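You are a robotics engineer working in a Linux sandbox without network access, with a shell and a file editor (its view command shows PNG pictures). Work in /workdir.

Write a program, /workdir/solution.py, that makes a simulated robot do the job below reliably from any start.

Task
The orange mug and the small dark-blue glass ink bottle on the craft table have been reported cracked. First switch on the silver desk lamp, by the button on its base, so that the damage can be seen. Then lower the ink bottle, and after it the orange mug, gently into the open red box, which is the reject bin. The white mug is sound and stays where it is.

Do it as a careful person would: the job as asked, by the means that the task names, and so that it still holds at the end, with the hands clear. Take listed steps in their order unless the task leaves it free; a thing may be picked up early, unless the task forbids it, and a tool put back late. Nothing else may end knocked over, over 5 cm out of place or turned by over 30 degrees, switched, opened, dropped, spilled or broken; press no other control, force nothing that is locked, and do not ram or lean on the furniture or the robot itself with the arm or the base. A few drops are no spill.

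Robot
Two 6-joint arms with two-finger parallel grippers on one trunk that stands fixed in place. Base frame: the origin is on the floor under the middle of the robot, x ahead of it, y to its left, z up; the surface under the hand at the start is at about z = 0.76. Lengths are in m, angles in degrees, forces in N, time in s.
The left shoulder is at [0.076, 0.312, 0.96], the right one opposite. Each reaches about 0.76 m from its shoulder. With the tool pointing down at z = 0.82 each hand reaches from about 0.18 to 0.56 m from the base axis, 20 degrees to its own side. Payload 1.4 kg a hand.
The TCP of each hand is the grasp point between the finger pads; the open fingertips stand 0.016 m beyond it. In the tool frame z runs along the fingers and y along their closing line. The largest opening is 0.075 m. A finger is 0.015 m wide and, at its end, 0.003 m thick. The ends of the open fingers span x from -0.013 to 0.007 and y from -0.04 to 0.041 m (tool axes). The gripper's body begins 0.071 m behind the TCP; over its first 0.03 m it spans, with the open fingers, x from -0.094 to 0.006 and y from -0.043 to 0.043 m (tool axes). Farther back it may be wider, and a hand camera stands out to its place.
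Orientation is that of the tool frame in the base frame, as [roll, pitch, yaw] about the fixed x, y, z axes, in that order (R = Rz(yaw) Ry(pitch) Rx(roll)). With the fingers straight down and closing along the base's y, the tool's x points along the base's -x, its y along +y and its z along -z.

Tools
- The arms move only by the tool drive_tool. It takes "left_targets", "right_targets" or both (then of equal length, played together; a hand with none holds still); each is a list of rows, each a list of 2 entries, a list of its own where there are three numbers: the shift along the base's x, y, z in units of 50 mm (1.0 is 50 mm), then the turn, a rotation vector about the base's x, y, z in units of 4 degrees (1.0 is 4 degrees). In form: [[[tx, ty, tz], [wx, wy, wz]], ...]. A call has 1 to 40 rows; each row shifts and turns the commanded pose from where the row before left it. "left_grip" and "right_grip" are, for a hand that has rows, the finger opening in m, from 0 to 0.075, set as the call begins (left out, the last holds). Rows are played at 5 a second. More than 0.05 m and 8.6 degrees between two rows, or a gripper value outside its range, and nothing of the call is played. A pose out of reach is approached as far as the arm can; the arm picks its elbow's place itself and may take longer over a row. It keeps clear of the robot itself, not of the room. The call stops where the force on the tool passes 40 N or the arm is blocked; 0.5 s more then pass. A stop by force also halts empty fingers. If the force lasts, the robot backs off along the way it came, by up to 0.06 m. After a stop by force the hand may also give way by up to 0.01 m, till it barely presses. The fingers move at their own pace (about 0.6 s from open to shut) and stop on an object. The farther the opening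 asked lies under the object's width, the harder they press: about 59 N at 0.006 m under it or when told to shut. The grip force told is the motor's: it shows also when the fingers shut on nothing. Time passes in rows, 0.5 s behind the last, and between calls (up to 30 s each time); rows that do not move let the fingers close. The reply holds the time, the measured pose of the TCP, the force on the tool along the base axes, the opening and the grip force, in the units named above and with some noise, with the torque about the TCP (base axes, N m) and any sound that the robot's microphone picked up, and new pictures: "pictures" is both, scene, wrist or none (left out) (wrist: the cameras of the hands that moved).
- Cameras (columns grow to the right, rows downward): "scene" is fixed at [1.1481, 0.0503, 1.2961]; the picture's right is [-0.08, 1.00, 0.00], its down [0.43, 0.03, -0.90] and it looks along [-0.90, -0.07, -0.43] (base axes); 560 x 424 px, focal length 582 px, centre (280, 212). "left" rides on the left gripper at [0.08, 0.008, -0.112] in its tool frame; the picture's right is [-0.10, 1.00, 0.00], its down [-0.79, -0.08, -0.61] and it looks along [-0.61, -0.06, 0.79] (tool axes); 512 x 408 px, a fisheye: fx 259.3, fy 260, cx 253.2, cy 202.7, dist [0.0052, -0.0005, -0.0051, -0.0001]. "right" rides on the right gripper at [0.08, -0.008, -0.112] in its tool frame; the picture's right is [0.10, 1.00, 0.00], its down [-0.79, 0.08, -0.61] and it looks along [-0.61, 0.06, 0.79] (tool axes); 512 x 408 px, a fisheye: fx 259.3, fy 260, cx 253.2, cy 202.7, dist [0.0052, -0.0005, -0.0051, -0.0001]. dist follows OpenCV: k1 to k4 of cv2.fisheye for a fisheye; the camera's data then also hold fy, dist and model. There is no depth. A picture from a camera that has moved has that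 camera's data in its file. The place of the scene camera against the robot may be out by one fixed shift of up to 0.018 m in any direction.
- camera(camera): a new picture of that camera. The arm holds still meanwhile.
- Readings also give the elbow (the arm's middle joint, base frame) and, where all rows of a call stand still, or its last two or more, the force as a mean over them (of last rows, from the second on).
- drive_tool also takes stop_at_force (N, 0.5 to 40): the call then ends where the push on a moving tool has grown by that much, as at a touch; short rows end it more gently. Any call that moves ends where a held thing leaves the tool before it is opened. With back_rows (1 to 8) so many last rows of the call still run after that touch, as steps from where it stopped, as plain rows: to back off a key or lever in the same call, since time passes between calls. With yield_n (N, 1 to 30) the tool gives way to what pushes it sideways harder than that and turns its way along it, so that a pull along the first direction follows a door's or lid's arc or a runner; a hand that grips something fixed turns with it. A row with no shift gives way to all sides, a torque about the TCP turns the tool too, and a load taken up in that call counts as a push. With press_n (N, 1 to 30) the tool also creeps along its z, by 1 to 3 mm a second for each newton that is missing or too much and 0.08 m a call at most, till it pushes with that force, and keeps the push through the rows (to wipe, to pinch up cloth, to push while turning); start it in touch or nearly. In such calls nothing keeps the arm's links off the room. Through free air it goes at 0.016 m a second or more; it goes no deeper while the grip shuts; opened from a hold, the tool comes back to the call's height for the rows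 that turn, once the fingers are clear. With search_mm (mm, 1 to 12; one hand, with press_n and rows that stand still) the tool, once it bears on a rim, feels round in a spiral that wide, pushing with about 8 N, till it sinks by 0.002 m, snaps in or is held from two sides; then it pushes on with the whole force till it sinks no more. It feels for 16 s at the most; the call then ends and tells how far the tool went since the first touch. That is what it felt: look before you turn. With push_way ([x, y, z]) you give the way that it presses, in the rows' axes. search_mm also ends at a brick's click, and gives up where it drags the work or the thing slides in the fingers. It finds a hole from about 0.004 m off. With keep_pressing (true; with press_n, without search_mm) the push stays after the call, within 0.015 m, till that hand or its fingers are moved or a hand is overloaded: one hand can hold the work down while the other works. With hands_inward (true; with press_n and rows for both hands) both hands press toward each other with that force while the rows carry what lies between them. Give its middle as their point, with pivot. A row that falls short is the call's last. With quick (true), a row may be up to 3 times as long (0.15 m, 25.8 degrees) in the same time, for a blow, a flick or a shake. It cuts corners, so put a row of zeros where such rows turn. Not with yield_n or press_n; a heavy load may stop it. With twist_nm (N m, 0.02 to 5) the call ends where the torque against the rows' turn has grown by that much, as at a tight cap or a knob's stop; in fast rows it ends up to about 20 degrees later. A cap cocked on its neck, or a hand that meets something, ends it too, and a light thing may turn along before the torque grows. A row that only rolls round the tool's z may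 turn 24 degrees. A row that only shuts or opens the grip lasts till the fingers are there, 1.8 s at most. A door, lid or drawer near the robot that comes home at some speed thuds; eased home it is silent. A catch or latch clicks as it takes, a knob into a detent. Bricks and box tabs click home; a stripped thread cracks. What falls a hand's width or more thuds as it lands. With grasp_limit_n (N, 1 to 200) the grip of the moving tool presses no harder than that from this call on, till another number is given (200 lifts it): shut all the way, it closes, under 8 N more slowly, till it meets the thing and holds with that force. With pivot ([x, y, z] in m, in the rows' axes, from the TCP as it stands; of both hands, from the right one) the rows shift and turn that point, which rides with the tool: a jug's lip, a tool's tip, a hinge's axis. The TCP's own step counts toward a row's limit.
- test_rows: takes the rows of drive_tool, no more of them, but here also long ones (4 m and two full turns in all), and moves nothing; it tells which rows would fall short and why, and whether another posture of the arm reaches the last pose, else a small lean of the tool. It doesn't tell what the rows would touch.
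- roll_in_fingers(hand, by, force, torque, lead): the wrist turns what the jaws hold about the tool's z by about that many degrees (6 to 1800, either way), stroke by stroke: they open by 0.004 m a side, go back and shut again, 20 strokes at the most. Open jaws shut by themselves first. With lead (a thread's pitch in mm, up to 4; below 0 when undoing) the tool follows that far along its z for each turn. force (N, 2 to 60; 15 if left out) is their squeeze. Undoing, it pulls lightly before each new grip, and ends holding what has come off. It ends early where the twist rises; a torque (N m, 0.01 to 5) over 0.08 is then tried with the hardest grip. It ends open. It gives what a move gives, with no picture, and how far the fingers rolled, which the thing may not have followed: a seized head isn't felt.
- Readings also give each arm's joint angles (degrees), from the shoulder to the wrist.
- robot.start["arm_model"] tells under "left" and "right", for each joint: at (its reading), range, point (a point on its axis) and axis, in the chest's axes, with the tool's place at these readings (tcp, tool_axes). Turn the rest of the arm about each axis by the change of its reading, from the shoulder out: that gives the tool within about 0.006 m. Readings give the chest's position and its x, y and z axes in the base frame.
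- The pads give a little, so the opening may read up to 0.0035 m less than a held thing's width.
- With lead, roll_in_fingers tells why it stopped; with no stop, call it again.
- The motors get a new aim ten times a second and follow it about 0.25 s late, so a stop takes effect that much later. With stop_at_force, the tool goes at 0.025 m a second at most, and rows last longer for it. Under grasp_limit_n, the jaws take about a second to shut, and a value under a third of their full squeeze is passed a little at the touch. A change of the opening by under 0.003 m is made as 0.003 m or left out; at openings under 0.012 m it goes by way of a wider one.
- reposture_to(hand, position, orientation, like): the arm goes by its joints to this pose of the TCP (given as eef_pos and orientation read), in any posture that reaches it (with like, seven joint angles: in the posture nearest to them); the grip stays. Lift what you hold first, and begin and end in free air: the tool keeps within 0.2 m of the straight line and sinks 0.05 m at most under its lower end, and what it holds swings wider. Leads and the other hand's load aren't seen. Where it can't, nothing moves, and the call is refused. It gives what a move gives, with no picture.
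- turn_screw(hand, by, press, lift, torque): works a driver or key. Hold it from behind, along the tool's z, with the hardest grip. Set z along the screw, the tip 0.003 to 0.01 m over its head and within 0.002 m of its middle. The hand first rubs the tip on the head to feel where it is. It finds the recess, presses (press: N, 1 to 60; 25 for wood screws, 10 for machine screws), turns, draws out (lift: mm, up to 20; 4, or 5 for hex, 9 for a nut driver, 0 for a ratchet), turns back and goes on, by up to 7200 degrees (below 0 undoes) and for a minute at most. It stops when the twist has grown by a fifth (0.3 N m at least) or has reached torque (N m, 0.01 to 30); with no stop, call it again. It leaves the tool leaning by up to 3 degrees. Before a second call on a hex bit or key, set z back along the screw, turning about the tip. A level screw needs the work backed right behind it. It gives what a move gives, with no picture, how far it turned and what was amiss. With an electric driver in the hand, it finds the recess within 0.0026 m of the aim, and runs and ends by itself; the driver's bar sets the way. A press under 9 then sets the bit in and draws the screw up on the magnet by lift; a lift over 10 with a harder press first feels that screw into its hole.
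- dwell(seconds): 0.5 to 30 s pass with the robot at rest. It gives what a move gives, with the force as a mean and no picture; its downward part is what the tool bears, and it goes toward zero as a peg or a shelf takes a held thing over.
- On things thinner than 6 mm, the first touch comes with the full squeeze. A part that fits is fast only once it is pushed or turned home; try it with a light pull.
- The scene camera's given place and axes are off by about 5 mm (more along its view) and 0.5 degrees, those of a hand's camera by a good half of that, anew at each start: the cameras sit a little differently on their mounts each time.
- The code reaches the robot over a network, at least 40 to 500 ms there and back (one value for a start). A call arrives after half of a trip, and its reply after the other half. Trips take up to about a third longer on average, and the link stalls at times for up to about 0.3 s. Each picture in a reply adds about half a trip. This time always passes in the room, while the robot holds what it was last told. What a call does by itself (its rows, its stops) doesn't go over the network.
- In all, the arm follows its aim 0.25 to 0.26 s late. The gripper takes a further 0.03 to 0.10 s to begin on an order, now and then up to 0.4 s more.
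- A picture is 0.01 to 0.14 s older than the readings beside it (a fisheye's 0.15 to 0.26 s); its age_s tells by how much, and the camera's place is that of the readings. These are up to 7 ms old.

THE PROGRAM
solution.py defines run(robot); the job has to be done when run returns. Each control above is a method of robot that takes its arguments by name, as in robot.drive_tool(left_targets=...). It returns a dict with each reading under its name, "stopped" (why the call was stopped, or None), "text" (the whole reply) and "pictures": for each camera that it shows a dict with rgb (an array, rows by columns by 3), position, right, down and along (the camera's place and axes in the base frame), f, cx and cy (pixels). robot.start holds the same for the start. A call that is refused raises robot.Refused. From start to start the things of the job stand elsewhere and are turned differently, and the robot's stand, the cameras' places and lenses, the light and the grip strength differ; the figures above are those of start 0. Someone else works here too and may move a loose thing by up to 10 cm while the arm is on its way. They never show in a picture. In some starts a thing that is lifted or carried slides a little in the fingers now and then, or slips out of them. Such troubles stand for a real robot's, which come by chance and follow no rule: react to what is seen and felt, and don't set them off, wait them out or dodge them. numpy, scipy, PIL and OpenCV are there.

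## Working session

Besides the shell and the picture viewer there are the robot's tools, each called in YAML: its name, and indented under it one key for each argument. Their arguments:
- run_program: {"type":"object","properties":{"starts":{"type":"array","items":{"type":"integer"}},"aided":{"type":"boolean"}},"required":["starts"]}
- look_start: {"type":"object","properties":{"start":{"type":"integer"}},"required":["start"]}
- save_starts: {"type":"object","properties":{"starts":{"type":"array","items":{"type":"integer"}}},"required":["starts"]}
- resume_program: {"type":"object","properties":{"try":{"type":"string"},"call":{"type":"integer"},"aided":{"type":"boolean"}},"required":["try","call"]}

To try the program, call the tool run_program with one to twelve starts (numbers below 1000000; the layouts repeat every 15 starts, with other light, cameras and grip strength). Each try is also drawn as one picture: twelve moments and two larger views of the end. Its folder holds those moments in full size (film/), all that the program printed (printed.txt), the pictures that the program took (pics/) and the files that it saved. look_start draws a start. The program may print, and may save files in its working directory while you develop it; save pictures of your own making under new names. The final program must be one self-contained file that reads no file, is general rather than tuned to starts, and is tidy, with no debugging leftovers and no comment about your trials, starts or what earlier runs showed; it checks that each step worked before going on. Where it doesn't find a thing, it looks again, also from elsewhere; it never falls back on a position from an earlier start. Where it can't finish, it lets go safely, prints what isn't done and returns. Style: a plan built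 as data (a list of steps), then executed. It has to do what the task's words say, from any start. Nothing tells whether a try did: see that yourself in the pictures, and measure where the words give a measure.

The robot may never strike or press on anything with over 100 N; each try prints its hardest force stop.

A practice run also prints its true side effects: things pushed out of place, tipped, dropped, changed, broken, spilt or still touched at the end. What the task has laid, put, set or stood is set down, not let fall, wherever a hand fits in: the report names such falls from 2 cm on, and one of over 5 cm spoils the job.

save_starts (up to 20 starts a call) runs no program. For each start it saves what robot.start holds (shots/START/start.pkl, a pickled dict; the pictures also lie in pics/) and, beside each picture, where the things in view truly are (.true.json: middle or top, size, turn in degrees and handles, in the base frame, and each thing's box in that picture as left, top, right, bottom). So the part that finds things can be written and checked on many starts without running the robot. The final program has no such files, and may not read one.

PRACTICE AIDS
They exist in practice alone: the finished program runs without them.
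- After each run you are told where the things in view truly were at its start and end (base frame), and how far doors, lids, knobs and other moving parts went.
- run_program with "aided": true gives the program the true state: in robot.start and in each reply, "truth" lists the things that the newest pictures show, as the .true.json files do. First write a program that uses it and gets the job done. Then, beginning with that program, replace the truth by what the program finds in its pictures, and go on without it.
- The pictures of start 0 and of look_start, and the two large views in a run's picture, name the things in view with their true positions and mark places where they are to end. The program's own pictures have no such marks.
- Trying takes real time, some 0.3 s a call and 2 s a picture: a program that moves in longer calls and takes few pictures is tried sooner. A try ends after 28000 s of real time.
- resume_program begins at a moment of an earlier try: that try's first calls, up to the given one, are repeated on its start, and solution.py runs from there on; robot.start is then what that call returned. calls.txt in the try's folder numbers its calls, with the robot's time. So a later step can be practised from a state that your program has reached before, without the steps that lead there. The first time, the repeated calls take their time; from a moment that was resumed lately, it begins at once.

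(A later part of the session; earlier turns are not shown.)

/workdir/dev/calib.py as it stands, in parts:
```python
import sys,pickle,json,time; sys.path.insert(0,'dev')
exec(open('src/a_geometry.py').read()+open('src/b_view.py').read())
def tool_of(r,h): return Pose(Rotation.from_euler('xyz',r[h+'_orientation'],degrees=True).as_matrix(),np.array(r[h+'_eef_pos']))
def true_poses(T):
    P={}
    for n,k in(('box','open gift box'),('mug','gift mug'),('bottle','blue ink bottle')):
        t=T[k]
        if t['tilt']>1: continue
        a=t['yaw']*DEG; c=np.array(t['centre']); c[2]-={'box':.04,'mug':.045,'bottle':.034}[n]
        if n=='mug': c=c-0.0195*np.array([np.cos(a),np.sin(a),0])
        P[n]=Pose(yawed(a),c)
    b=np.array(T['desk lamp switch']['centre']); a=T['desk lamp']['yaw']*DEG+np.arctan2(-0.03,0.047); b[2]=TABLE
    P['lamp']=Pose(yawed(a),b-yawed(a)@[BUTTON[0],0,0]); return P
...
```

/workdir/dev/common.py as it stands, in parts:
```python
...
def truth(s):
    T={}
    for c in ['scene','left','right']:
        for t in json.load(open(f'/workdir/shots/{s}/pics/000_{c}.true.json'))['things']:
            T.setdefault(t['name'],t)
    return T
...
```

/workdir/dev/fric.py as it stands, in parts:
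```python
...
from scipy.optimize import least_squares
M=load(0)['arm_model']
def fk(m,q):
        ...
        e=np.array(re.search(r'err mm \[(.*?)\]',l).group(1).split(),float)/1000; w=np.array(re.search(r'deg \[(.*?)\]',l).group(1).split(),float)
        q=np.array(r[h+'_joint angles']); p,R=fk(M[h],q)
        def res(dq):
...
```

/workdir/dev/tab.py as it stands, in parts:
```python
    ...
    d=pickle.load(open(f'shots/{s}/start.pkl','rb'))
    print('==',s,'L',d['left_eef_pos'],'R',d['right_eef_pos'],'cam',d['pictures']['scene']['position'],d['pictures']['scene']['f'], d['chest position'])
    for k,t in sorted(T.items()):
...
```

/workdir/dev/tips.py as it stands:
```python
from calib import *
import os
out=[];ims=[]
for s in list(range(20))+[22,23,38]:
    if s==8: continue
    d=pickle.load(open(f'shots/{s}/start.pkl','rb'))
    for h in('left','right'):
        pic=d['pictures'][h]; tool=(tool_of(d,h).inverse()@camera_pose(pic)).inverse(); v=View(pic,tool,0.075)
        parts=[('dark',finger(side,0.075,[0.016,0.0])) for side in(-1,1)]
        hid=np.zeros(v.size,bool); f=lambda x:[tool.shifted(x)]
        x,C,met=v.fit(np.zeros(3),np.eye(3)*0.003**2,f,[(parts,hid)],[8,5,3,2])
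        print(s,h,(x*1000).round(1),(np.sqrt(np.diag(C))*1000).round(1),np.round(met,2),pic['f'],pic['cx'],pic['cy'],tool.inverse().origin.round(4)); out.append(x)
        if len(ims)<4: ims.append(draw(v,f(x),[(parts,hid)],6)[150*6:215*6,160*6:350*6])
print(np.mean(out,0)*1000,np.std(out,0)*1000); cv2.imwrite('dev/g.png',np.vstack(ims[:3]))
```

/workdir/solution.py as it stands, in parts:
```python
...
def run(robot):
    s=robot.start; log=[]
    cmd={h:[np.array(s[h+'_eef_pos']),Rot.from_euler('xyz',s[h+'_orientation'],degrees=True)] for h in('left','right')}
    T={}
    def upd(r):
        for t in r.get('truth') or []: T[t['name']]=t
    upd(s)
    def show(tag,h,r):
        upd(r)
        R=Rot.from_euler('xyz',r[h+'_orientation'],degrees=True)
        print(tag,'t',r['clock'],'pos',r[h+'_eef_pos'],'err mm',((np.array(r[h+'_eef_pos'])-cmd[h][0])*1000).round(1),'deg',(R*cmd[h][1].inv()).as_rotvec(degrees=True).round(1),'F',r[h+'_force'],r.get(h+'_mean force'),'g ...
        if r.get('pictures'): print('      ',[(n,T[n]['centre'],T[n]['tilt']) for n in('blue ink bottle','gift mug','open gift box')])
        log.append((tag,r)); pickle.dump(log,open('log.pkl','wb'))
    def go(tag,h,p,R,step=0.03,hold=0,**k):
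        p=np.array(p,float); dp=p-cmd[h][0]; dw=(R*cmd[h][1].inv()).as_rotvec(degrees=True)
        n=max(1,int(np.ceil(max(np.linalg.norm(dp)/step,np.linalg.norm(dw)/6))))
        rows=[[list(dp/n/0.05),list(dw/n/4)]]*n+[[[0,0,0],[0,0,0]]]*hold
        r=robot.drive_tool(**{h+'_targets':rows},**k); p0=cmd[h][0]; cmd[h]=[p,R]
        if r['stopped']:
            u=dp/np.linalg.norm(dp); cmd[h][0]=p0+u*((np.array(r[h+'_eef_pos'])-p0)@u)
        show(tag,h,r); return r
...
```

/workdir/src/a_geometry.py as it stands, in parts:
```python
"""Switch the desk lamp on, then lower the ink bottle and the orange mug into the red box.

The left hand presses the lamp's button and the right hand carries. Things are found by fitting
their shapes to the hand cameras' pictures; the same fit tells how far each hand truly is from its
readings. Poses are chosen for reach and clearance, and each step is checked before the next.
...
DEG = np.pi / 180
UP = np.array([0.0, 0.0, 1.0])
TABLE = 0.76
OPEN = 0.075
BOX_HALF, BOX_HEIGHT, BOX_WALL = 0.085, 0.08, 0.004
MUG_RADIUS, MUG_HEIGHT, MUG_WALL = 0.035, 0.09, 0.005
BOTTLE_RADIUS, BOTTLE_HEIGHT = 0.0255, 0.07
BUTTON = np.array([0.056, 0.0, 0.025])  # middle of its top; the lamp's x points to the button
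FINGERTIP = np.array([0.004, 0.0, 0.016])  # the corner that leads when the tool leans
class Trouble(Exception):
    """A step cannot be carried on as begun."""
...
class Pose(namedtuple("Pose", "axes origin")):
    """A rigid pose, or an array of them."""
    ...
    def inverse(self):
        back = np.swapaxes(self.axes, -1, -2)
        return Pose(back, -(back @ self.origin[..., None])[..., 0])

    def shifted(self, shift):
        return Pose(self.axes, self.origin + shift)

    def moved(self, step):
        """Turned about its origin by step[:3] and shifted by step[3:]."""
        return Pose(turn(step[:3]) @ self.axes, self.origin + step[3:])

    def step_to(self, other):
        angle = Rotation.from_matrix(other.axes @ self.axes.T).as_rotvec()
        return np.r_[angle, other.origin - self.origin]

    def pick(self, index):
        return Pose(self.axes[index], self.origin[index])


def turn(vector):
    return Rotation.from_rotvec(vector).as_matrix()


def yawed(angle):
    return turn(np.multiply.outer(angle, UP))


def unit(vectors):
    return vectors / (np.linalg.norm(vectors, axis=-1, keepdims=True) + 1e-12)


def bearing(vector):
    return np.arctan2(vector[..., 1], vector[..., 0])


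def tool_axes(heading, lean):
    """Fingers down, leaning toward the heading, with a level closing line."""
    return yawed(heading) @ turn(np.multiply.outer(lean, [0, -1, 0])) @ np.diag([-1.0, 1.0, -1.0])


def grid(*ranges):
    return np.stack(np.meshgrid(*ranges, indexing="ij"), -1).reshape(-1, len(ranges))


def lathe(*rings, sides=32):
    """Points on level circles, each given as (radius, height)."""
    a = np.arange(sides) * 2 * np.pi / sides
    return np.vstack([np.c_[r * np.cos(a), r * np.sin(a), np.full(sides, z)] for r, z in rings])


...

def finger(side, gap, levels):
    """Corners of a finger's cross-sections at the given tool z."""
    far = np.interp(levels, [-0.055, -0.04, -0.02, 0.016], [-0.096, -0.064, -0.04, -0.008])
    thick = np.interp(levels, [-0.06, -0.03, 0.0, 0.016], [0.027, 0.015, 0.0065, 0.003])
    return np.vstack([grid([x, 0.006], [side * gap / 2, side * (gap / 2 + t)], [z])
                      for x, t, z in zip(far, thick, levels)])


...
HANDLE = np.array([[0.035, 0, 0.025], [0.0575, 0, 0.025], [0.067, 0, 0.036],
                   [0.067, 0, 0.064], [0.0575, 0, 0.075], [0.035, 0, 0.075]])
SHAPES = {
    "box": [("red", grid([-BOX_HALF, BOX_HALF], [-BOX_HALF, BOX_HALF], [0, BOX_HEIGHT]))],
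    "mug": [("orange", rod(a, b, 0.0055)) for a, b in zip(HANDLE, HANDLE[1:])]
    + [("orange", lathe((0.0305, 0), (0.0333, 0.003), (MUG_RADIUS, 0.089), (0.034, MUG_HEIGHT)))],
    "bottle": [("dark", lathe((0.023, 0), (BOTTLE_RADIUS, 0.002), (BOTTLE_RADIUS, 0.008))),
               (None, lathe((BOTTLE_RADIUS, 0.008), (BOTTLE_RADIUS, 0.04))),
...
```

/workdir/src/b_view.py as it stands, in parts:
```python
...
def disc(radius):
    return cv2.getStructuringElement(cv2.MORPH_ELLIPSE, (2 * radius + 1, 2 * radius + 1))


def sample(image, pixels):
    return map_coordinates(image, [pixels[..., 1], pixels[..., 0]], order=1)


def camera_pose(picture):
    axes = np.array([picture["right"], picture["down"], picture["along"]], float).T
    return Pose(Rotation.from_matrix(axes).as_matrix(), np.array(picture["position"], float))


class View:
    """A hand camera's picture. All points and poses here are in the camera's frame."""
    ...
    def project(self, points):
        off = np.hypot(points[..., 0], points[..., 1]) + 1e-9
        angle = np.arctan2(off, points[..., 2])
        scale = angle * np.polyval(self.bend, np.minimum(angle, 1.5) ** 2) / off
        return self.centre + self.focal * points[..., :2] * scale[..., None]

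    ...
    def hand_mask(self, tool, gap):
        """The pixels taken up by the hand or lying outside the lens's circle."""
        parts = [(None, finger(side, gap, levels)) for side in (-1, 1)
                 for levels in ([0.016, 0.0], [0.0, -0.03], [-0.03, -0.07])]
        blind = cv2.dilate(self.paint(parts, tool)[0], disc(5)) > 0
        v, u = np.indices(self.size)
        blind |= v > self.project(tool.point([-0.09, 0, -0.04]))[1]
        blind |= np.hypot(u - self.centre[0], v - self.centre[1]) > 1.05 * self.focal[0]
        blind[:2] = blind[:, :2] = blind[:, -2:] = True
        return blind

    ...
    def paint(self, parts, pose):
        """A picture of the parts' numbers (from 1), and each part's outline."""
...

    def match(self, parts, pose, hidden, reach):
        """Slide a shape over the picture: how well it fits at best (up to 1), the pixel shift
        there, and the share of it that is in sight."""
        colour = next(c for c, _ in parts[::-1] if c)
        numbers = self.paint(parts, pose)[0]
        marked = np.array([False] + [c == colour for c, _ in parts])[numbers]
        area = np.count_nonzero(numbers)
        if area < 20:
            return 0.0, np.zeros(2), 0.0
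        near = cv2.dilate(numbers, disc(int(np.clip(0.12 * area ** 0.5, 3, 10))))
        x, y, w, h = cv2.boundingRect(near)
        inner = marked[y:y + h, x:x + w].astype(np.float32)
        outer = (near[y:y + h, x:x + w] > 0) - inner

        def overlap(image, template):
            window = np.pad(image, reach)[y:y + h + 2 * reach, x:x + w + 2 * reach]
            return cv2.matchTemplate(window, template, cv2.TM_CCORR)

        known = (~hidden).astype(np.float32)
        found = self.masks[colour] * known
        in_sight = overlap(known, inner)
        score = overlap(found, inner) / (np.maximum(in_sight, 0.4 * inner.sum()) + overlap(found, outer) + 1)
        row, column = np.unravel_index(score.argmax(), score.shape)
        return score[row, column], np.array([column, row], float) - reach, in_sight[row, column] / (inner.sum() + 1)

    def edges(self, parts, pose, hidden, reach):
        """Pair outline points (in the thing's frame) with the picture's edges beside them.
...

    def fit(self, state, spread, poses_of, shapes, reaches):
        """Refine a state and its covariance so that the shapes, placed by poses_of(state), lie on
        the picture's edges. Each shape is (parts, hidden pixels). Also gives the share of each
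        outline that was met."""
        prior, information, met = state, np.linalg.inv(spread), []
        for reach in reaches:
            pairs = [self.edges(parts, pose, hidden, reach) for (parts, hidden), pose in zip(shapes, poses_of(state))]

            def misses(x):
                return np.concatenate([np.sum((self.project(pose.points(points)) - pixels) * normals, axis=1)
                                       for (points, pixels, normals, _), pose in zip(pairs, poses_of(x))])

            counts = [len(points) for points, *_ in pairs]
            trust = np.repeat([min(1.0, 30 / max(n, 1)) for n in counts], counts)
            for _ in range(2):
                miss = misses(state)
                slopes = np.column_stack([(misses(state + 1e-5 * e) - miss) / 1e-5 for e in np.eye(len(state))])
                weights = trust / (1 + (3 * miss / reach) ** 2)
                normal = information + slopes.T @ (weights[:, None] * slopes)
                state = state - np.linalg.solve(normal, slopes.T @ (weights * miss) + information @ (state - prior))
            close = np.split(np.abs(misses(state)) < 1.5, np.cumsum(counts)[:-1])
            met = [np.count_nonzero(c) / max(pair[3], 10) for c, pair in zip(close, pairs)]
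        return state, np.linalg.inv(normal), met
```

View /workdir/dev/g.png

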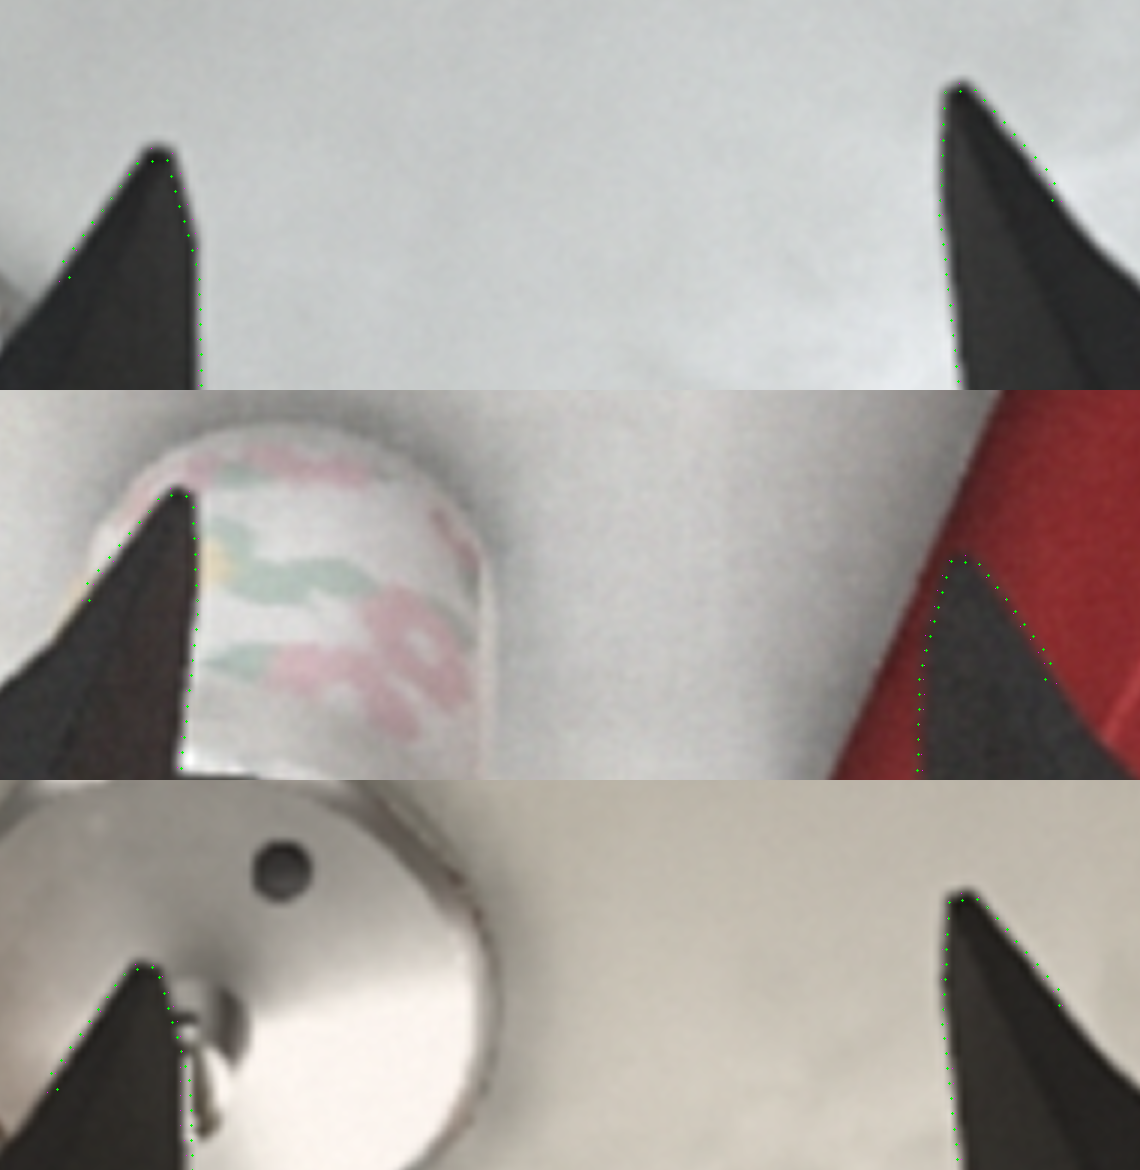

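```bash
cd /workdir; python3 - <<'E'
s=open('src/a_geometry.py').read()
s=s.replace("""    thick = np.interp(levels, [-0.06, -0.03, 0.0, 0.016], [0.027, 0.015, 0.0065, 0.003])
    return np.vstack([grid([x, 0.006], [side * gap / 2, side * (gap / 2 + t)], [z])
                      for x, t, z in zip(far, thick, levels)])""","""    thick = np.interp(levels, [-0.06, -0.03, 0.0, 0.016], [0.027, 0.015, 0.0055, 0.0023])
    face = gap / 2 + 0.0005
    return np.vstack([grid(np.linspace(x, 0.0068, across), [side * face, side * (face + t)], [z])
                      for x, t, z in zip(far, thick, levels)])""").replace("def finger(side, gap, levels):\n    \"\"\"Corners of","def finger(side, gap, levels, across=2):\n    \"\"\"Points round")
open('src/a_geometry.py','w').write(s)
s=open('src/b_view.py').read()
s=s.replace("""    def fit(self, state, spread, poses_of, shapes, reaches):
        \"\"\"Refine a state and its covariance so that the shapes, placed by poses_of(state), lie on
        the picture's edges. Each shape is (parts, hidden pixels). Also gives the share of each
        outline that was met.\"\"\"
        prior, information, met = state, np.linalg.inv(spread), []
""","""    def fit(self, prior, spread, poses_of, shapes, reaches, guess=None):
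        \"\"\"Refine a state and its covariance so that the shapes, placed by poses_of(state), lie on
        the picture's edges. Each shape is (parts, hidden pixels). Also gives the share of each
        outline that was met.\"\"\"
        state, information = prior if guess is None else guess, np.linalg.inv(spread)
""")
s=s.replace("""    def match(self""","""    def cover(self, parts, pose, margin=3):
        return cv2.dilate(self.paint(parts, pose)[0], disc(margin)) > 0

    def blobs(self, colour, hidden):
        \"\"\"Middle, area and bounding size of the patches of a colour class, largest first.\"\"\"
        mask = (self.masks[colour] * ~hidden).astype(np.uint8)
        _, _, stats, middles = cv2.connectedComponentsWithStats(mask)
        order = np.argsort(-stats[1:, 4]) + 1
        return [(middles[k], stats[k, 4], stats[k, 2:4]) for k in order if stats[k, 4] >= 10]

    def ring_support(self, rings, hidden):
        \"\"\"How well the picture's edges run along each closed ring of points (up to 1).\"\"\"
        pixels = self.project(rings)
        tangents = unit(np.roll(pixels, -1, -2) - np.roll(pixels, 1, -2))
        down, right = (sample(g, pixels) for g in np.gradient(cv2.GaussianBlur(self.grey, (0, 0), 1.0)))
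        across = np.abs(right * tangents[..., 1] - down * tangents[..., 0])
        along = np.abs(right * tangents[..., 0] + down * tangents[..., 1])
        clear = sample((~hidden).astype(np.float32), pixels)
        support = (np.tanh(across / 0.03) - np.tanh(along / 0.03)) * clear
        return support.sum(axis=-1) / np.maximum(clear.sum(axis=-1), 0.7 * clear.shape[-1])

    def match(self""")
s=s.replace("blind = cv2.dilate(self.paint(parts, tool)[0], disc(5)) > 0","blind = self.cover(parts, tool, 5)")
open('src/b_view.py','w').write(s)
E
python3 dev/tips.py | tail -1
cat > src/c_arm.py <<'E'


# ---------------------------------------------------------------- one arm

class Arm:
    """An arm's readings, kinematics and motions. Poses given to it are true poses: `error` is
    the step from the read pose of the tool to the true one."""

    FRICTION = np.array([0.2, 0.8, 0.75, 0.3, 0.35, 0.25]) * DEG  # how far joints trail their aim
    STRAIGHTEST_ELBOW = 24 * DEG

    def __init__(self, robot, side):
        self.robot, self.side = robot, side
        start = robot.start
        model = start["arm_model"][side]
        chest = Pose(np.array(start["chest axes"], float).T, np.array(start["chest position"], float))
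        self.live = [k for k, (low, high) in enumerate(model["range"]) if high > low]
        self.rest = np.array(model["at"])[self.live] * DEG
        self.limits = np.array(model["range"])[self.live].T * DEG
        self.limits[0, 2] = self.STRAIGHTEST_ELBOW
        self.pivots = chest.points(np.array(model["point"])[self.live])
        self.hinges = unit(np.array(model["axis"])[self.live] @ chest.axes.T)
        tool = Rotation.from_matrix(np.array(model["tool_axes"]).T).as_matrix()
        self.rest_tool = chest @ Pose(tool, np.array(model["tcp"]))
        self.error = np.zeros(6)
        self.held, self.hold = None, None  # the thing in the fingers and its pose in the tool's frame
        self.read(start)
        self.command = self.reading
        self.stated_mount = self.mount = self.reading.inverse() @ camera_pose(start["pictures"][side])

    def read(self, reply):
        angles = Rotation.from_euler("xyz", reply[self.side + "_orientation"], degrees=True)
        self.reading = Pose(angles.as_matrix(), np.array(reply[self.side + "_eef_pos"], float))
        self.joints = np.array(reply[self.side + "_joint angles"])[self.live] * DEG
        self.gap = reply[self.side + "_finger_gap"]

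    @property
    def pose(self):
        return self.reading.moved(self.error)

    def outward(self, point):
        """The heading from the shoulder to a point."""
        return bearing(point - self.pivots[0])

    def forward(self, joints):
        """The tool's pose and the joints' points and axes."""
        chain = Pose(np.eye(3), np.zeros(3))
        points, axes = [], []
        for k, (pivot, hinge) in enumerate(zip(self.pivots, self.hinges)):
            swing = turn(np.multiply.outer(joints[..., k] - self.rest[k], hinge))
            chain = chain @ Pose(swing, pivot - swing @ pivot)
            points.append(chain.point(pivot))
            axes.append(chain.axes @ hinge)
        return chain @ self.rest_tool, np.stack(points, -2), np.stack(axes, -2)

    def solve(self, goal, rounds=16):
        """Joint angles for poses as read, and by how much they miss."""
        joints = np.broadcast_to(self.joints, goal.origin.shape[:-1] + (6,))
        for _ in range(rounds):
            tool, points, axes = self.forward(joints)
            twist = 0.5 * np.cross(tool.axes, goal.axes, axis=-2).sum(axis=-1)
            miss = np.concatenate([0.2 * twist, goal.origin - tool.origin], -1)
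            slopes = np.concatenate([0.2 * axes, np.cross(axes, tool.origin[..., None, :] - points)], -1)
            normal = slopes @ np.swapaxes(slopes, -1, -2) + 1e-4 * np.eye(6)
            change = np.linalg.solve(normal, slopes @ miss[..., None])[..., 0]
            change /= np.maximum(1, np.abs(change).max(axis=-1, keepdims=True) / 0.5)
            joints = np.clip(joints + change, *self.limits)
        return joints, np.linalg.norm(miss, axis=-1)

    def drive(self, aims, grip=None, pause=2, **options):
        """Play a list of commanded poses, then pause for some rows. Gives the reason for a stop."""
        aims = [self.command] + aims + (aims[-1:] or [self.command]) * pause
        if grip is not None:
            options[self.side + "_grip"] = float(np.clip(grip, 0, OPEN))
        for first in range(0, len(aims) - 1, 40):
            part = aims[first:first + 41]
            steps = [a.step_to(b) for a, b in zip(part, part[1:])]
            rows = [[(s[3:] / 0.05).tolist(), (s[:3] / (4 * DEG)).tolist()] for s in steps]
            reply = self.robot.drive_tool(**{self.side + "_targets": rows}, **options)
            self.read(reply)
            self.command = self.reading if reply["stopped"] else part[-1]
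            if self.held and (self.gap < GRIPS[self.held].least_gap or "left the tool" in (reply["stopped"] or "")):
                lost, self.held = self.held, None
                raise Trouble(f"the {lost} slipped out of the fingers")
            if reply["stopped"]:
                return reply["stopped"]
        if np.abs(self.command.step_to(self.reading) * [0.3, 0.3, 0.3, 1, 1, 1]).max() > 0.035:
            self.command = self.reading
            return "the hand fell short"
        return None

    @staticmethod
    def line(start, end, pace):
        """Poses from start to end that ease in and out; pace is the mean length of a row."""
        step = start.step_to(end)
        count = int(max(np.linalg.norm(step[3:]) / pace, np.linalg.norm(step[:3]) / (3 * pace))) + 1
        return [start.moved(step * (1 - np.cos(np.pi * (k + 1) / count)) / 2) for k in range(count)]

    def swing(self, goal, **options):
        """Go to a pose in free air, roughly."""
        pace = 0.018 if self.held else 0.028
        return self.drive(self.line(self.command, goal.moved(-self.error), pace), **options)

    def glide(self, goal, **options):
        """Go straight to a pose nearby, with each joint's aim leading by its friction."""
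        aim = goal.moved(-self.error)
        now, wanted, pulled = (self.solve(pose, 8)[0] for pose in (self.reading, aim, self.command))
        way, pull = np.sign(wanted - now), np.clip(pulled - now, -2.2 * DEG, 2.2 * DEG)
        lead = np.where(np.abs(wanted - now) > 0.08 * DEG, way * np.maximum(way * pull, self.FRICTION), pull)
        start, end = (pose.moved(self.forward(q)[0].step_to(self.forward(q + lead)[0]))
                      for pose, q in ((self.reading, now), (aim, wanted)))
        return self.drive(self.line(self.command, start, 0.02) + self.line(start, end, 0.01), **options)

    def settle(self, goal, within=0.002, **options):
        """Glide to a pose and take out what is left over."""
        for _ in range(3):
            stop = self.glide(goal, **options)
            if stop or self.distance(goal) < within:
                return stop
        return None

    def touch(self, depth, force):
        """Go down slowly by depth at most; true if the hand met that force."""
        count = int(depth / 0.004) + 1
        aims = [self.command.shifted(-UP * depth * (k + 1) / count) for k in range(count)]
        return bool(self.drive(aims, pause=1, stop_at_force=force))

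    def grip(self, gap, **options):
        self.drive([], grip=gap, pause=6, **options)

    def distance(self, goal):
        return np.linalg.norm(goal.origin - self.pose.origin)

    def view(self):
        """A new picture, and the tool's read pose that goes with it."""
        picture = self.robot.camera(camera=self.side)["pictures"][self.side]
        return View(picture, self.mount.inverse(), self.gap), camera_pose(picture) @ self.stated_mount.inverse()

    def calibrate_mount(self):
        """Find where the camera truly sits, from the open fingertips in its picture."""
        view, _ = self.view()
        tips = [("dark", finger(side, self.gap, [0.016, 0.0])) for side in (-1, 1)]
        tool = self.stated_mount.inverse()
        shift, _, (met,) = view.fit(np.zeros(3), np.eye(3) * 0.003 ** 2, lambda x: [tool.shifted(x)],
                                    [(tips, np.zeros(view.size, bool))], [8, 5, 3, 2])
        if met > 0.45:
            self.mount = tool.shifted(shift).inverse()
        return met > 0.45
E
cat > src/d_scene.py <<'E'


# ---------------------------------------------------------------- what stands where

HEIGHTS = {"box": BOX_HEIGHT, "mug": MUG_HEIGHT, "bottle": BOTTLE_HEIGHT, "lamp": 0.04}
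SEED_COLOURS = {"box": "red", "mug": "orange", "bottle": "blue"}
TURNS = {"box": np.arange(-40, 50, 10) * DEG, "mug": np.arange(-180, 180, 15) * DEG, "bottle": [0.0]}
BOX_OPENING = [(None, grid([-0.08, 0.08], [-0.08, 0.08], [BOX_HEIGHT]))]
FLOOR = TABLE + BOX_WALL


def on_level(view, camera, pixel, level):
    """Where a pixel's ray meets a level plane within the arms' range, else None."""
    ray = camera.axes @ view.ray(pixel)
    if ray[2] < -0.15:
        point = camera.origin + ray * (level - camera.origin[2]) / ray[2]
        if 0.15 < point[0] < 0.8 and abs(point[1]) < 0.65:
            return point
    return None


class Scene:
    """A Kalman filter over both hands' errors and each thing's place (x, y, yaw)."""

    SLOTS = {"left": slice(0, 6), "right": slice(6, 12), "box": slice(12, 15),
             "mug": slice(15, 18), "bottle": slice(18, 21), "lamp": slice(21, 24)}

    def __init__(self):
        self.state = np.zeros(24)
        self.spread = np.diag(([3 * DEG] * 3 + [0.006] * 3) * 2 + [0.05, 0.05, 0.3] * 4) ** 2
        self.known = set()
        self.last_look = {}

    def place(self, name):
        return self.state[self.SLOTS[name]]

    def in_box(self, name, place=None):
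        if name == "box" or "box" not in self.known or (place is None and name not in self.known):
            return False
        place = self.place(name) if place is None else place
        return np.abs(self.pose("box").inverse().point([place[0], place[1], 0])[:2]).max() < BOX_HALF

    def pose(self, name, place=None):
        x, y, yaw = place = self.place(name) if place is None else place
        return Pose(yawed(yaw), np.array([x, y, FLOOR if self.in_box(name, place) else TABLE]))

    def middle(self, name, place=None):
        return self.pose(name, place).point(UP * HEIGHTS[name] / 2)

    def restart(self, name, place, doubt=0.05):
        """Take a thing to be newly put at about this place."""
        slot = self.SLOTS[name]
        self.state[slot] = place
        self.spread[slot, :] = self.spread[:, slot] = 0
        self.spread[slot, slot] = np.diag([doubt, doubt, 0.3]) ** 2
        self.known.add(name)

    def loosen(self, name, doubts):
        self.spread[self.SLOTS[name], self.SLOTS[name]] += np.diag(doubts) ** 2

    def hidden(self, view, camera, name, places, blind):
        """The pixels in which other things may cover this one."""
        hidden, into = blind.copy(), camera.inverse()
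        if name not in places:
            return hidden
        away = {n: np.linalg.norm(self.middle(n, p) - camera.origin) for n, p in places.items()}
        for other, place in places.items():
            pose = into @ self.pose(other, place)
            if other == "box" and self.in_box(name, places[name]):
                hidden |= view.cover(SHAPES["box"], pose) & ~view.cover(BOX_OPENING, pose, 0)
            elif other != "lamp" and (away[other] < away[name] or (name == "box" and self.in_box(other, place))):
                hidden |= view.cover(SHAPES[other], pose)
        return hidden

    def slide(self, view, camera, name, place, hidden, reach):
        """The best match near a place: its score, its place and the share in sight."""
        into = camera.inverse()
        score, shift, sight = view.match(SHAPES[name], into @ self.pose(name, place), hidden, reach)
        middle = self.middle(name, place)
        point = on_level(view, camera, view.project(into.point(middle)) + shift, middle[2])
        return (0.0, place, sight) if point is None else (score, np.r_[point[:2], place[2]], sight)

    def search(self, view, camera, name, place, hidden, reach):
        """Like slide, but over all turns too; the given turn is kept unless another fits better."""
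        _, place, _ = self.slide(view, camera, name, place, hidden, reach)
        tries = [self.slide(view, camera, name, place + [0, 0, extra], hidden, 10) for extra in TURNS[name]]
        return tries[np.argmax([t[0] + 0.01 * (extra == 0) for t, extra in zip(tries, TURNS[name])])]

    def find(self, view, camera, name, hidden, blind):
        """Where the picture shows a thing, first trying where it was; None if it does not."""
        best = (0.0, None, 0.0)
        if name in self.known:
            best = self.search(view, camera, name, self.place(name).copy(), hidden, 30)
            if best[0] > 0.7:
                return best[1]
        for pixel, _, _ in view.blobs(SEED_COLOURS[name], blind)[:5]:
            point = on_level(view, camera, pixel, TABLE + HEIGHTS[name] / 2)
            if point is not None:
                found = self.search(view, camera, name, np.r_[point[:2], self.place(name)[2]], blind, 40)
                if found[0] > max(best[0] + 0.05, 0.6) and found[2] > 0.6:
                    best = found
        return best[1] if best[0] > 0.55 else None

    def find_lamp(self, view, camera, hidden):
        """Look for a dark spot of the button's size with the edge of the lamp's base round it."""
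        yaws = np.arange(0, 360, 4) * DEG
        rings = Pose(yawed(yaws), np.zeros((len(yaws), 3))).points(SHAPES["lamp"][0][1] - BUTTON + 0.003 * UP)
        best, place = 0.33, None
        for pixel, area, size in view.blobs("spot", hidden):
            button = on_level(view, camera, pixel, TABLE + BUTTON[2] - 0.003)
            if button is None or area < 0.55 * size.prod() or size.max() > 2 * size.min():
                continue
            sight = button - camera.origin
            if not 0.4 < area / (np.pi * (0.0075 * view.focal[0] / np.linalg.norm(sight)) ** 2) < 2.0:
                continue
            scales = np.arange(0.88, 1.13, 0.03)[:, None, None, None]
            support = view.ring_support((rings + scales * sight) @ camera.axes, hidden).max(axis=0)
            if support.max() > best:
                best, yaw = support.max(), yaws[support.argmax()]
                place = np.r_[(button - yawed(yaw) @ BUTTON)[:2], yaw]
        return place

    def has_moved(self, view, camera_at, name, place):
        """Whether a thing shows farther from its old place than the doubts about both allow."""
        def pixel(state):
            return view.project(camera_at(state).inverse().point(self.middle(name, state[self.SLOTS[name]])))

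        expected = pixel(self.state)
        slopes = np.column_stack([(pixel(self.state + 1e-5 * e) - expected) / 1e-5 for e in np.eye(24)])
        off = view.project(camera_at(self.state).inverse().point(self.middle(name, place))) - expected
        return off @ np.linalg.solve(slopes @ self.spread @ slopes.T + 4 * np.eye(2), off) > 14

    def follow_hold(self, view, arm):
        """Measure how the held thing sits in the fingers; true if it was seen."""
        parts, pose = SHAPES[arm.held], arm.mount.inverse() @ arm.hold
        middle = pose.point(UP * HEIGHTS[arm.held] / 2)
        score, shift, _ = view.match(parts, pose, view.blind, 30)
        if score < 0.3:
            return False
        guess = np.r_[0, 0, 0, view.ray(view.project(middle) + shift) * np.linalg.norm(middle) - middle]
        centred = Pose(pose.axes, middle)

        def posed(step):
            return [centred.moved(step) @ centred.inverse() @ pose]

        step, _, (met,) = view.fit(np.zeros(6), np.diag([0.15] * 3 + [0.01] * 3) ** 2, posed,
                                   [(parts, view.blind)], [14, 10, 6, 4, 2.5], guess)
        if met > 0.4:
            arm.hold = arm.mount @ posed(step)[0]
        return met > 0.4

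    def look(self, arm, follow=True):
        """Take a picture with a hand's camera and update from it. Gives the names of what it showed."""
        view, reading = arm.view()
        way = np.linalg.norm(reading.origin - self.last_look.get(arm.side, reading.origin))
        self.last_look[arm.side] = reading.origin
        self.loosen(arm.side, [(0.15 + 2 * way) * DEG] * 3 + [0.001 + 0.02 * way] * 3)
        for name in SHAPES:
            self.loosen(name, [0.0007, 0.0007, 0.01])

        def camera_at(state):
            return reading.moved(state[self.SLOTS[arm.side]]) @ arm.mount

        seen, blind = set(), view.blind
        if arm.held:
            if follow and self.follow_hold(view, arm):
                seen.add(arm.held)
            blind = blind | view.cover(SHAPES[arm.held], arm.mount.inverse() @ arm.hold, 5)

        camera = camera_at(self.state)
        places = {name: self.place(name).copy() for name in self.known}
        found = {}
        for name in SHAPES:
            if name != arm.held:
                hidden = self.hidden(view, camera, name, places, blind)
                place = (self.find_lamp(view, camera, hidden) if name == "lamp"
                         else self.find(view, camera, name, hidden, blind))
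                if place is not None:
                    places[name] = found[name] = place
        hidden = {name: self.hidden(view, camera, name, places, blind) for name in found}
        before = self.state, self.spread, self.known
        while found:
            self.state, self.spread, self.known = (item.copy() for item in before)
            for name, place in found.items():
                place[2] = self.place(name)[2] + (place[2] - self.place(name)[2] + np.pi) % (2 * np.pi) - np.pi
                if (name not in self.known or abs(place[2] - self.place(name)[2]) > 12 * DEG
                        or self.has_moved(view, camera_at, name, place)):
                    self.restart(name, place)
            guess = self.state.copy()
            for name, place in found.items():
                guess[self.SLOTS[name]] = place

            def posed(state):
                into = camera_at(state).inverse()
                return [into @ self.pose(name, state[self.SLOTS[name]]) for name in found]

            self.state, self.spread, met = view.fit(self.state, self.spread, posed,
                                                    [(SHAPES[n], hidden[n]) for n in found], [7, 5, 3, 2], guess)
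            if min(met) > 0.4:
                break
            del found[list(found)[np.argmin(met)]]
        else:
            self.state, self.spread, self.known = before
        arm.error = self.state[self.SLOTS[arm.side]].copy()
        return seen | set(found)
E
cat > src/e_plan.py <<'E'


# ---------------------------------------------------------------- choosing poses

# pad: the point between the pads, in the thing's frame, for a hand with heading 0 (either side).
Grip = namedtuple("Grip", "opening force pad leans hover least_gap most_gap")
GRIPS = {
    "bottle": Grip(OPEN, 40, (0.0, 0.0, 0.026), np.arange(10, 42, 4) * DEG, 0.06, 0.044, 0.057),
    "mug": Grip(0.038, 60, (0.0, 0.029, 0.069), np.arange(20, 58, 4) * DEG, 0.045, 0.002, 0.022),
}
PAD = np.array([-0.004, 0.0, 0.008])

# The lamp above its base as (start, end, radius), with y the way that its arm points.
LAMP_TURN = -147.4 * DEG
LAMP_RODS = [([0, 0, 0.03], [0, -0.048, 0.285], 0.018), ([0, -0.02, 0.07], [0, -0.04, 0.17], 0.008),
             ([0, -0.048, 0.285], [0, 0.17, 0.425], 0.018), ([0, 0.185, 0.43], [0, 0.2, 0.39], 0.035),
             ([0, 0.222, 0.345], [0, 0.215, 0.36], 0.07)]
STAND_MIDDLE, STAND_HALF = np.array([0.0, 0.0, 0.84]), np.array([0.163, 0.435, 0.031])


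def to_rod(points, start, end, radius):
    axis = np.subtract(end, start)
    share = np.clip((points - start) @ axis / (axis @ axis), 0, 1)
    return np.linalg.norm(points - start - share[..., None] * axis, axis=-1) - radius


def to_solid(*outsides):
    """Distance to a solid, from the distances beyond each of its pairs of faces."""
    outsides = np.stack(outsides)
    return np.linalg.norm(np.maximum(outsides, 0), axis=0) + np.minimum(outsides.max(axis=0), 0)


def to_thing(name, points):
    """Distance to a thing from points in its frame. "handle" is the mug's handle alone."""
    x, y, z = np.moveaxis(points, -1, 0)
    if name == "box":
        wall = to_solid(np.abs(x) - BOX_HALF, np.abs(y) - BOX_HALF) + BOX_WALL / 2
        return to_solid(np.abs(wall) - BOX_WALL / 2, z - BOX_HEIGHT)
    if name == "bottle":
        return np.minimum(to_solid(np.hypot(x, y) - BOTTLE_RADIUS, z - 0.05),
                          to_solid(np.hypot(x, y) - 0.016, z - BOTTLE_HEIGHT))
    if name == "lamp":
        points = points @ yawed(LAMP_TURN)
        return np.min([to_rod(points, *r) for r in LAMP_RODS], axis=0)
    if name == "lamp base":
        return to_solid(np.hypot(x, y) - 0.085, z - 0.025)
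    handle = to_solid(np.abs(x - 0.054) - 0.02, np.abs(y) - 0.006, z - 0.081)
    return handle if name == "handle" else np.minimum(handle, to_solid(np.hypot(x, y) - MUG_RADIUS, z - MUG_HEIGHT))


def balls(points, radius):
    return np.c_[points, np.full(len(points), radius)]


def hand_balls(gap):
    """The hand as balls (x, y, z, radius) in the tool's frame."""
    fingers = [finger(side, gap, [0.016, 0.004, -0.008, -0.02, -0.032, -0.044, -0.056, -0.07], 4) for side in (-1, 1)]
    return np.vstack([balls(np.vstack(fingers), 0.0),
                      balls(grid([-0.08, -0.044, -0.008], [-0.05, -0.025, 0, 0.025, 0.05], [-0.085]), 0.016),
                      balls(grid([-0.044, -0.075], [0], [-0.115, -0.15, -0.18]), 0.034),
                      balls(grid([0.0, 0.025, 0.05, 0.07], [0], [-0.13]), 0.014),
                      balls(grid([0.093], [-0.008, 0.008], [-0.128]), 0.02)])


def load_balls(name):
    """A carried thing as balls in its own frame."""
    if name == "bottle":
        return balls(lathe((BOTTLE_RADIUS, 0), (BOTTLE_RADIUS, 0.04), sides=16), 0.0)
    return np.vstack([balls(lathe(*[(MUG_RADIUS, z) for z in (0, 0.04, 0.075)], sides=20), 0.0),
                      balls(HANDLE, 0.006)])


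def clearance(scene, arm, poses, gap, at=None):
    """For tool poses, the least room round the hand, its load and the forearm, and the least
    room of a joint to its limits (a millimetre to the degree). at names the thing being worked on."""
    aims = Pose(turn(-arm.error[:3]) @ poses.axes, poses.origin - arm.error[3:])
    joints, miss = arm.solve(aims)
    slack = np.minimum(joints - arm.limits[0], arm.limits[1] - joints).min(axis=-1) / DEG * 0.001 - 3 * miss
    hand = hand_balls(gap)
    if arm.held:
        load = load_balls(arm.held)
        hand = np.vstack([hand, np.c_[arm.hold.points(load[:, :3]), load[:, 3]]])
    links = arm.forward(joints)[1]
    forearm = [links[:, 3] + share * (links[:, 2] - links[:, 3]) for share in (0, 0.2, 0.4, 0.6)]
    points = np.concatenate([poses.points(hand[:, :3]), np.stack(forearm, 1)], axis=1)
    room = np.minimum(to_solid(*np.moveaxis(np.abs(points - STAND_MIDDLE) - STAND_HALF, -1, 0)),
                      points[..., 2] - TABLE + 0.03)
    for name in scene.known - {arm.held}:
        local = scene.pose(name).inverse().points(points)
        solids = {"lamp": ["lamp"], "mug": ["handle"], "bottle": []}[name] if name == at else [name]
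        for solid in solids + ["lamp base"] * (name == "lamp" != at):
            room = np.minimum(room, to_thing(solid, local))
    return (room - np.r_[hand[:, 3], [0.042] * 4]).min(axis=-1), slack


def best_pose(scene, arm, poses, gap, rise, merit, at=None, enough=0.02):
    """The pose with the most room, there and on the way down to it, plus merit; and its room."""
    room, slack = clearance(scene, arm, poses, gap, at)
    score = np.minimum(room, enough) + 0.5 * np.minimum(slack, 0.025) + merit
    short = np.argsort(-score)[:150]
    room_above, slack_above = clearance(scene, arm, poses.pick(short).shifted(rise * UP), gap, at)
    room = np.minimum(np.minimum(room[short], room_above), 10 * slack[short] + 0.002)
    away = np.array([np.linalg.norm(arm.pose.step_to(poses.pick(k)) * [0.1, 0.1, 0.1, 1, 1, 0]) for k in short])
    score = np.minimum(room, enough) + 0.5 * np.minimum(np.minimum(slack[short], slack_above + 0.01), 0.025)
    best = np.argmax(score + merit[short] - 0.004 * np.tanh(away / 0.015))
    return poses.pick(short[best]), room[best]


def choose_press(scene, arm):
    button = scene.pose("lamp").point(BUTTON)
    turns, leans = grid(np.arange(-70, 80, 10) * DEG, np.arange(20, 45, 5) * DEG).T
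    axes = tool_axes(np.round(arm.outward(button), 1) + turns, leans)
    merit = -0.01 * np.abs(turns) - 0.02 * leans
    return best_pose(scene, arm, Pose(axes, button - axes @ FINGERTIP), 0.0, 0.04, merit, "lamp", 0.035)


def grasp_pose(scene, name, headings, leans, sides):
    """The bottle is taken round its body, the mug by its wall with one finger inside."""
    grip, axes = GRIPS[name], tool_axes(headings, leans)
    ahead = 0.03 * (leans - 21 * DEG) * (name == "mug")  # centres the slanted finger in the mug
    offsets = np.stack([ahead, sides * grip.pad[1], np.full_like(ahead, grip.pad[2])], -1)
    return Pose(axes, Pose(yawed(headings), scene.pose(name).origin).point(offsets) - axes @ PAD)


def choose_grasp(scene, arm, name):
    grip = GRIPS[name]
    turns, leans, sides = grid(np.arange(-60, 70, 10) * DEG, grip.leans, [-1, 1] if name == "mug" else [1]).T
    poses = grasp_pose(scene, name, np.round(arm.outward(scene.pose(name).origin), 1) + turns, leans, sides)
    merit = -0.006 * np.abs(turns) - 0.015 * leans
    return best_pose(scene, arm, poses, grip.opening, grip.hover, merit, name)


def upright(arm):
    """The tool's pose relative to the spot that its load stands upright on, at heading 0."""
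    standing = arm.pose @ arm.hold
    level = turn(np.cross(standing.axes[:, 2], UP))
    axes = level @ arm.pose.axes
    axes = yawed(-bearing(np.cross(axes[:, 1], UP))) @ axes
    return Pose(axes, -axes @ arm.hold.origin)


def choose_spot(scene, arm):
    """Where to set the load down in the box; the bottle leaves as much room as it can for the mug."""
    box = scene.pose("box")
    spots = np.arange(-0.042, 0.043, 0.007)
    options = grid(spots, spots, np.arange(-180, 180, 10) * DEG)
    turns = (scene.place("box")[2] + options[:, 2] - arm.outward(box.origin) + np.pi) % (2 * np.pi) - np.pi
    options, turns = options[np.abs(turns) < 75 * DEG], turns[np.abs(turns) < 75 * DEG]
    feet = box.points(np.c_[options[:, :2], np.full(len(options), BOX_WALL)])
    poses = Pose(yawed(arm.outward(box.origin) + turns), feet) @ upright(arm)
    merit = -0.002 * np.abs(turns)
    if arm.held == "bottle":
        merit += 0.25 * np.linalg.norm(np.abs(options[:, :2]) + 0.03, axis=1)
    return best_pose(scene, arm, poses, release_gap(arm), 0.04, merit, enough=0.016)


def release_gap(arm):
    return min(OPEN, arm.gap + (0.012 if arm.held == "bottle" else 0.016))


def choose_route(scene, arm, goal, at=None):
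    """Waypoints to a pose: straight if there is room, else by way of higher or nearer places."""
    start = arm.pose
    step = start.step_to(goal)
    back = -yawed(arm.outward(start.origin + step[3:] / 2))[:, 0]
    routes = [[goal]]
    for share, turned, up, near in grid([0, 0.5, 1], [0, 0.5, 1], [-0.06, 0, 0.05, 0.1], [0, 0.05, 0.1]):
        via = start.moved(np.r_[step[:3] * turned, step[3:] * share + up * UP + near * back])
        if via.origin[2] > min(start.origin[2], goal.origin[2]) - 0.001:
            routes.append([via, goal])

    def judge(route):
        legs = list(zip([start] + route, route))
        poses = [a.moved(a.step_to(b) * share) for a, b in legs for share in np.linspace(0, 1, 9)]
        room, slack = clearance(scene, arm, Pose(*map(np.array, zip(*poses))), arm.gap, at)
        wanted = np.minimum(0.025, np.linspace(room[0], room[-1], len(room)))
        lack = np.max(wanted - room) + np.max(np.minimum(0.003, min(slack[0], slack[-1])) - slack).clip(0)
        return max(lack, 0), sum(np.linalg.norm(b.origin - a.origin) for a, b in legs)

    if judge(routes[0])[0] < 0.004:
        return routes[0]
    return min(routes, key=lambda route: np.dot(judge(route), [1, 0.03]))
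E
cat > src/f_job.py <<'E'


# ---------------------------------------------------------------- the steps

# Places to look from with the right hand: position, heading and lean.
LOOKOUTS = [((0.23, -0.19, 1.05), 5, 14), ((0.33, -0.08, 1.03), 15, 25), ((0.26, -0.07, 1.05), 30, 15),
            ((0.38, -0.24, 1.03), 35, 28), ((0.33, -0.26, 1.04), -10, 20), ((0.42, -0.12, 1.04), 15, 22)]
ABOVE_THINGS = TABLE + 0.15


class Job:
    def __init__(self, robot):
        self.left, self.right = Arm(robot, "left"), Arm(robot, "right")
        self.scene = Scene()
        self.taken_from = None

    def travel(self, arm, goal, at=None, **options):
        for pose in choose_route(self.scene, arm, goal, at):
            stop = arm.swing(pose, **options)
            if stop:
                raise Trouble(f"the {arm.side} hand was stopped on its way: {stop}")

    def rise(self, arm, height=ABOVE_THINGS):
        """Straight up clear of the things, and toward the shoulder where the reach is short."""
        for _ in range(4):
            left = height - arm.pose.origin[2]
            if left < 0.012:
                return
            back = -yawed(arm.outward(arm.pose.origin))[:, 0]
            shifts = min(left, 0.05) * UP + np.outer(np.arange(0, 0.06, 0.005), back)
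            poses = Pose(np.repeat(arm.pose.axes[None], len(shifts), 0), arm.pose.origin + shifts)
            slack = clearance(self.scene, arm, poses, arm.gap)[1]
            straight = np.argmax(slack > min(0.008, slack.max() - 0.001))
            if straight == 0 and left > 0.05:
                top = arm.pose.shifted(left * UP)
                if clearance(self.scene, arm, Pose(top.axes[None], top.origin[None]), arm.gap)[1][0] > 0.008:
                    arm.glide(top)
                    continue
            arm.glide(poses.pick(straight))

    def lookout(self, number):
        position, heading, lean = LOOKOUTS[number]
        self.rise(self.right)
        self.travel(self.right, Pose(tool_axes(heading * DEG, lean * DEG), np.array(position)))
        return self.scene.look(self.right)

    def seek(self, *names):
        """Look from one place after another until these things have been seen."""
        missing = set(names)
        for number in range(len(LOOKOUTS)):
            missing -= self.lookout(number)
            if not missing:
                return
        raise Trouble("cannot find the " + " or the ".join(sorted(missing)))

    def survey(self):
        uncalibrated = [arm for arm in (self.left, self.right) if not arm.calibrate_mount()]
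        seen = self.lookout(0)
        if self.right in uncalibrated:
            self.right.calibrate_mount()
        seen |= self.lookout(1)
        if set(SHAPES) - seen:
            self.seek(*set(SHAPES) - seen)

    def home_in(self, arm, name, choose, stages, gap):
        """Come near the pose that choose() gives, through stages of (up, back, tolerance), looking
        and choosing anew at each, and beginning again if the thing has moved."""
        goal, stage = choose()[0], 0
        for _ in range(len(stages) + 6):
            up, back, tolerance = stages[stage]
            offset = up * UP - back * yawed(arm.outward(goal.origin))[:, 0]
            if arm.distance(goal.shifted(offset)) > 0.08 or stage == 0:
                self.travel(arm, goal.shifted(offset), grip=gap)
            elif arm.settle(goal.shifted(offset), stop_at_force=14):
                self.rise(arm)
                stage = 0
                continue
            if name not in self.scene.look(arm):
                raise Trouble(f"the {name} is not where it was")
            old, (goal, room) = goal, choose()
            change = np.linalg.norm(old.step_to(goal) * [0.05, 0.05, 0.05, 1, 1, 1])
            if change > 0.025:
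                self.rise(arm, goal.origin[2] + stages[0][0])
                stage = 0
            elif change < tolerance:
                stage += 1
                if stage == len(stages):
                    if room < 0.001:
                        raise Trouble(f"there is no room for the hand at the {name}")
                    return goal
        raise Trouble(f"the hand does not come to rest over the {name}")

    def lamp_glow(self, arm):
        """Brightness and warmth of the table under the lamp's head."""
        view, reading = arm.view()
        lamp = self.scene.pose("lamp") @ Pose(yawed(LAMP_TURN), np.zeros(3))
        spots = lamp.points(grid(np.arange(-0.1, 0.1, 0.01), np.arange(0.1, 0.3, 0.01), [0]))
        pixels = view.project((reading.moved(arm.error) @ arm.mount).inverse().points(spots))
        pixels = pixels[sample((~view.blind).astype(np.float32), pixels) > 0.99]
        if len(pixels) < 20:
            raise Trouble("cannot see the table under the lamp")
        return np.median(sample(view.rgb.mean(axis=2), pixels))

    def switch_on_lamp(self):
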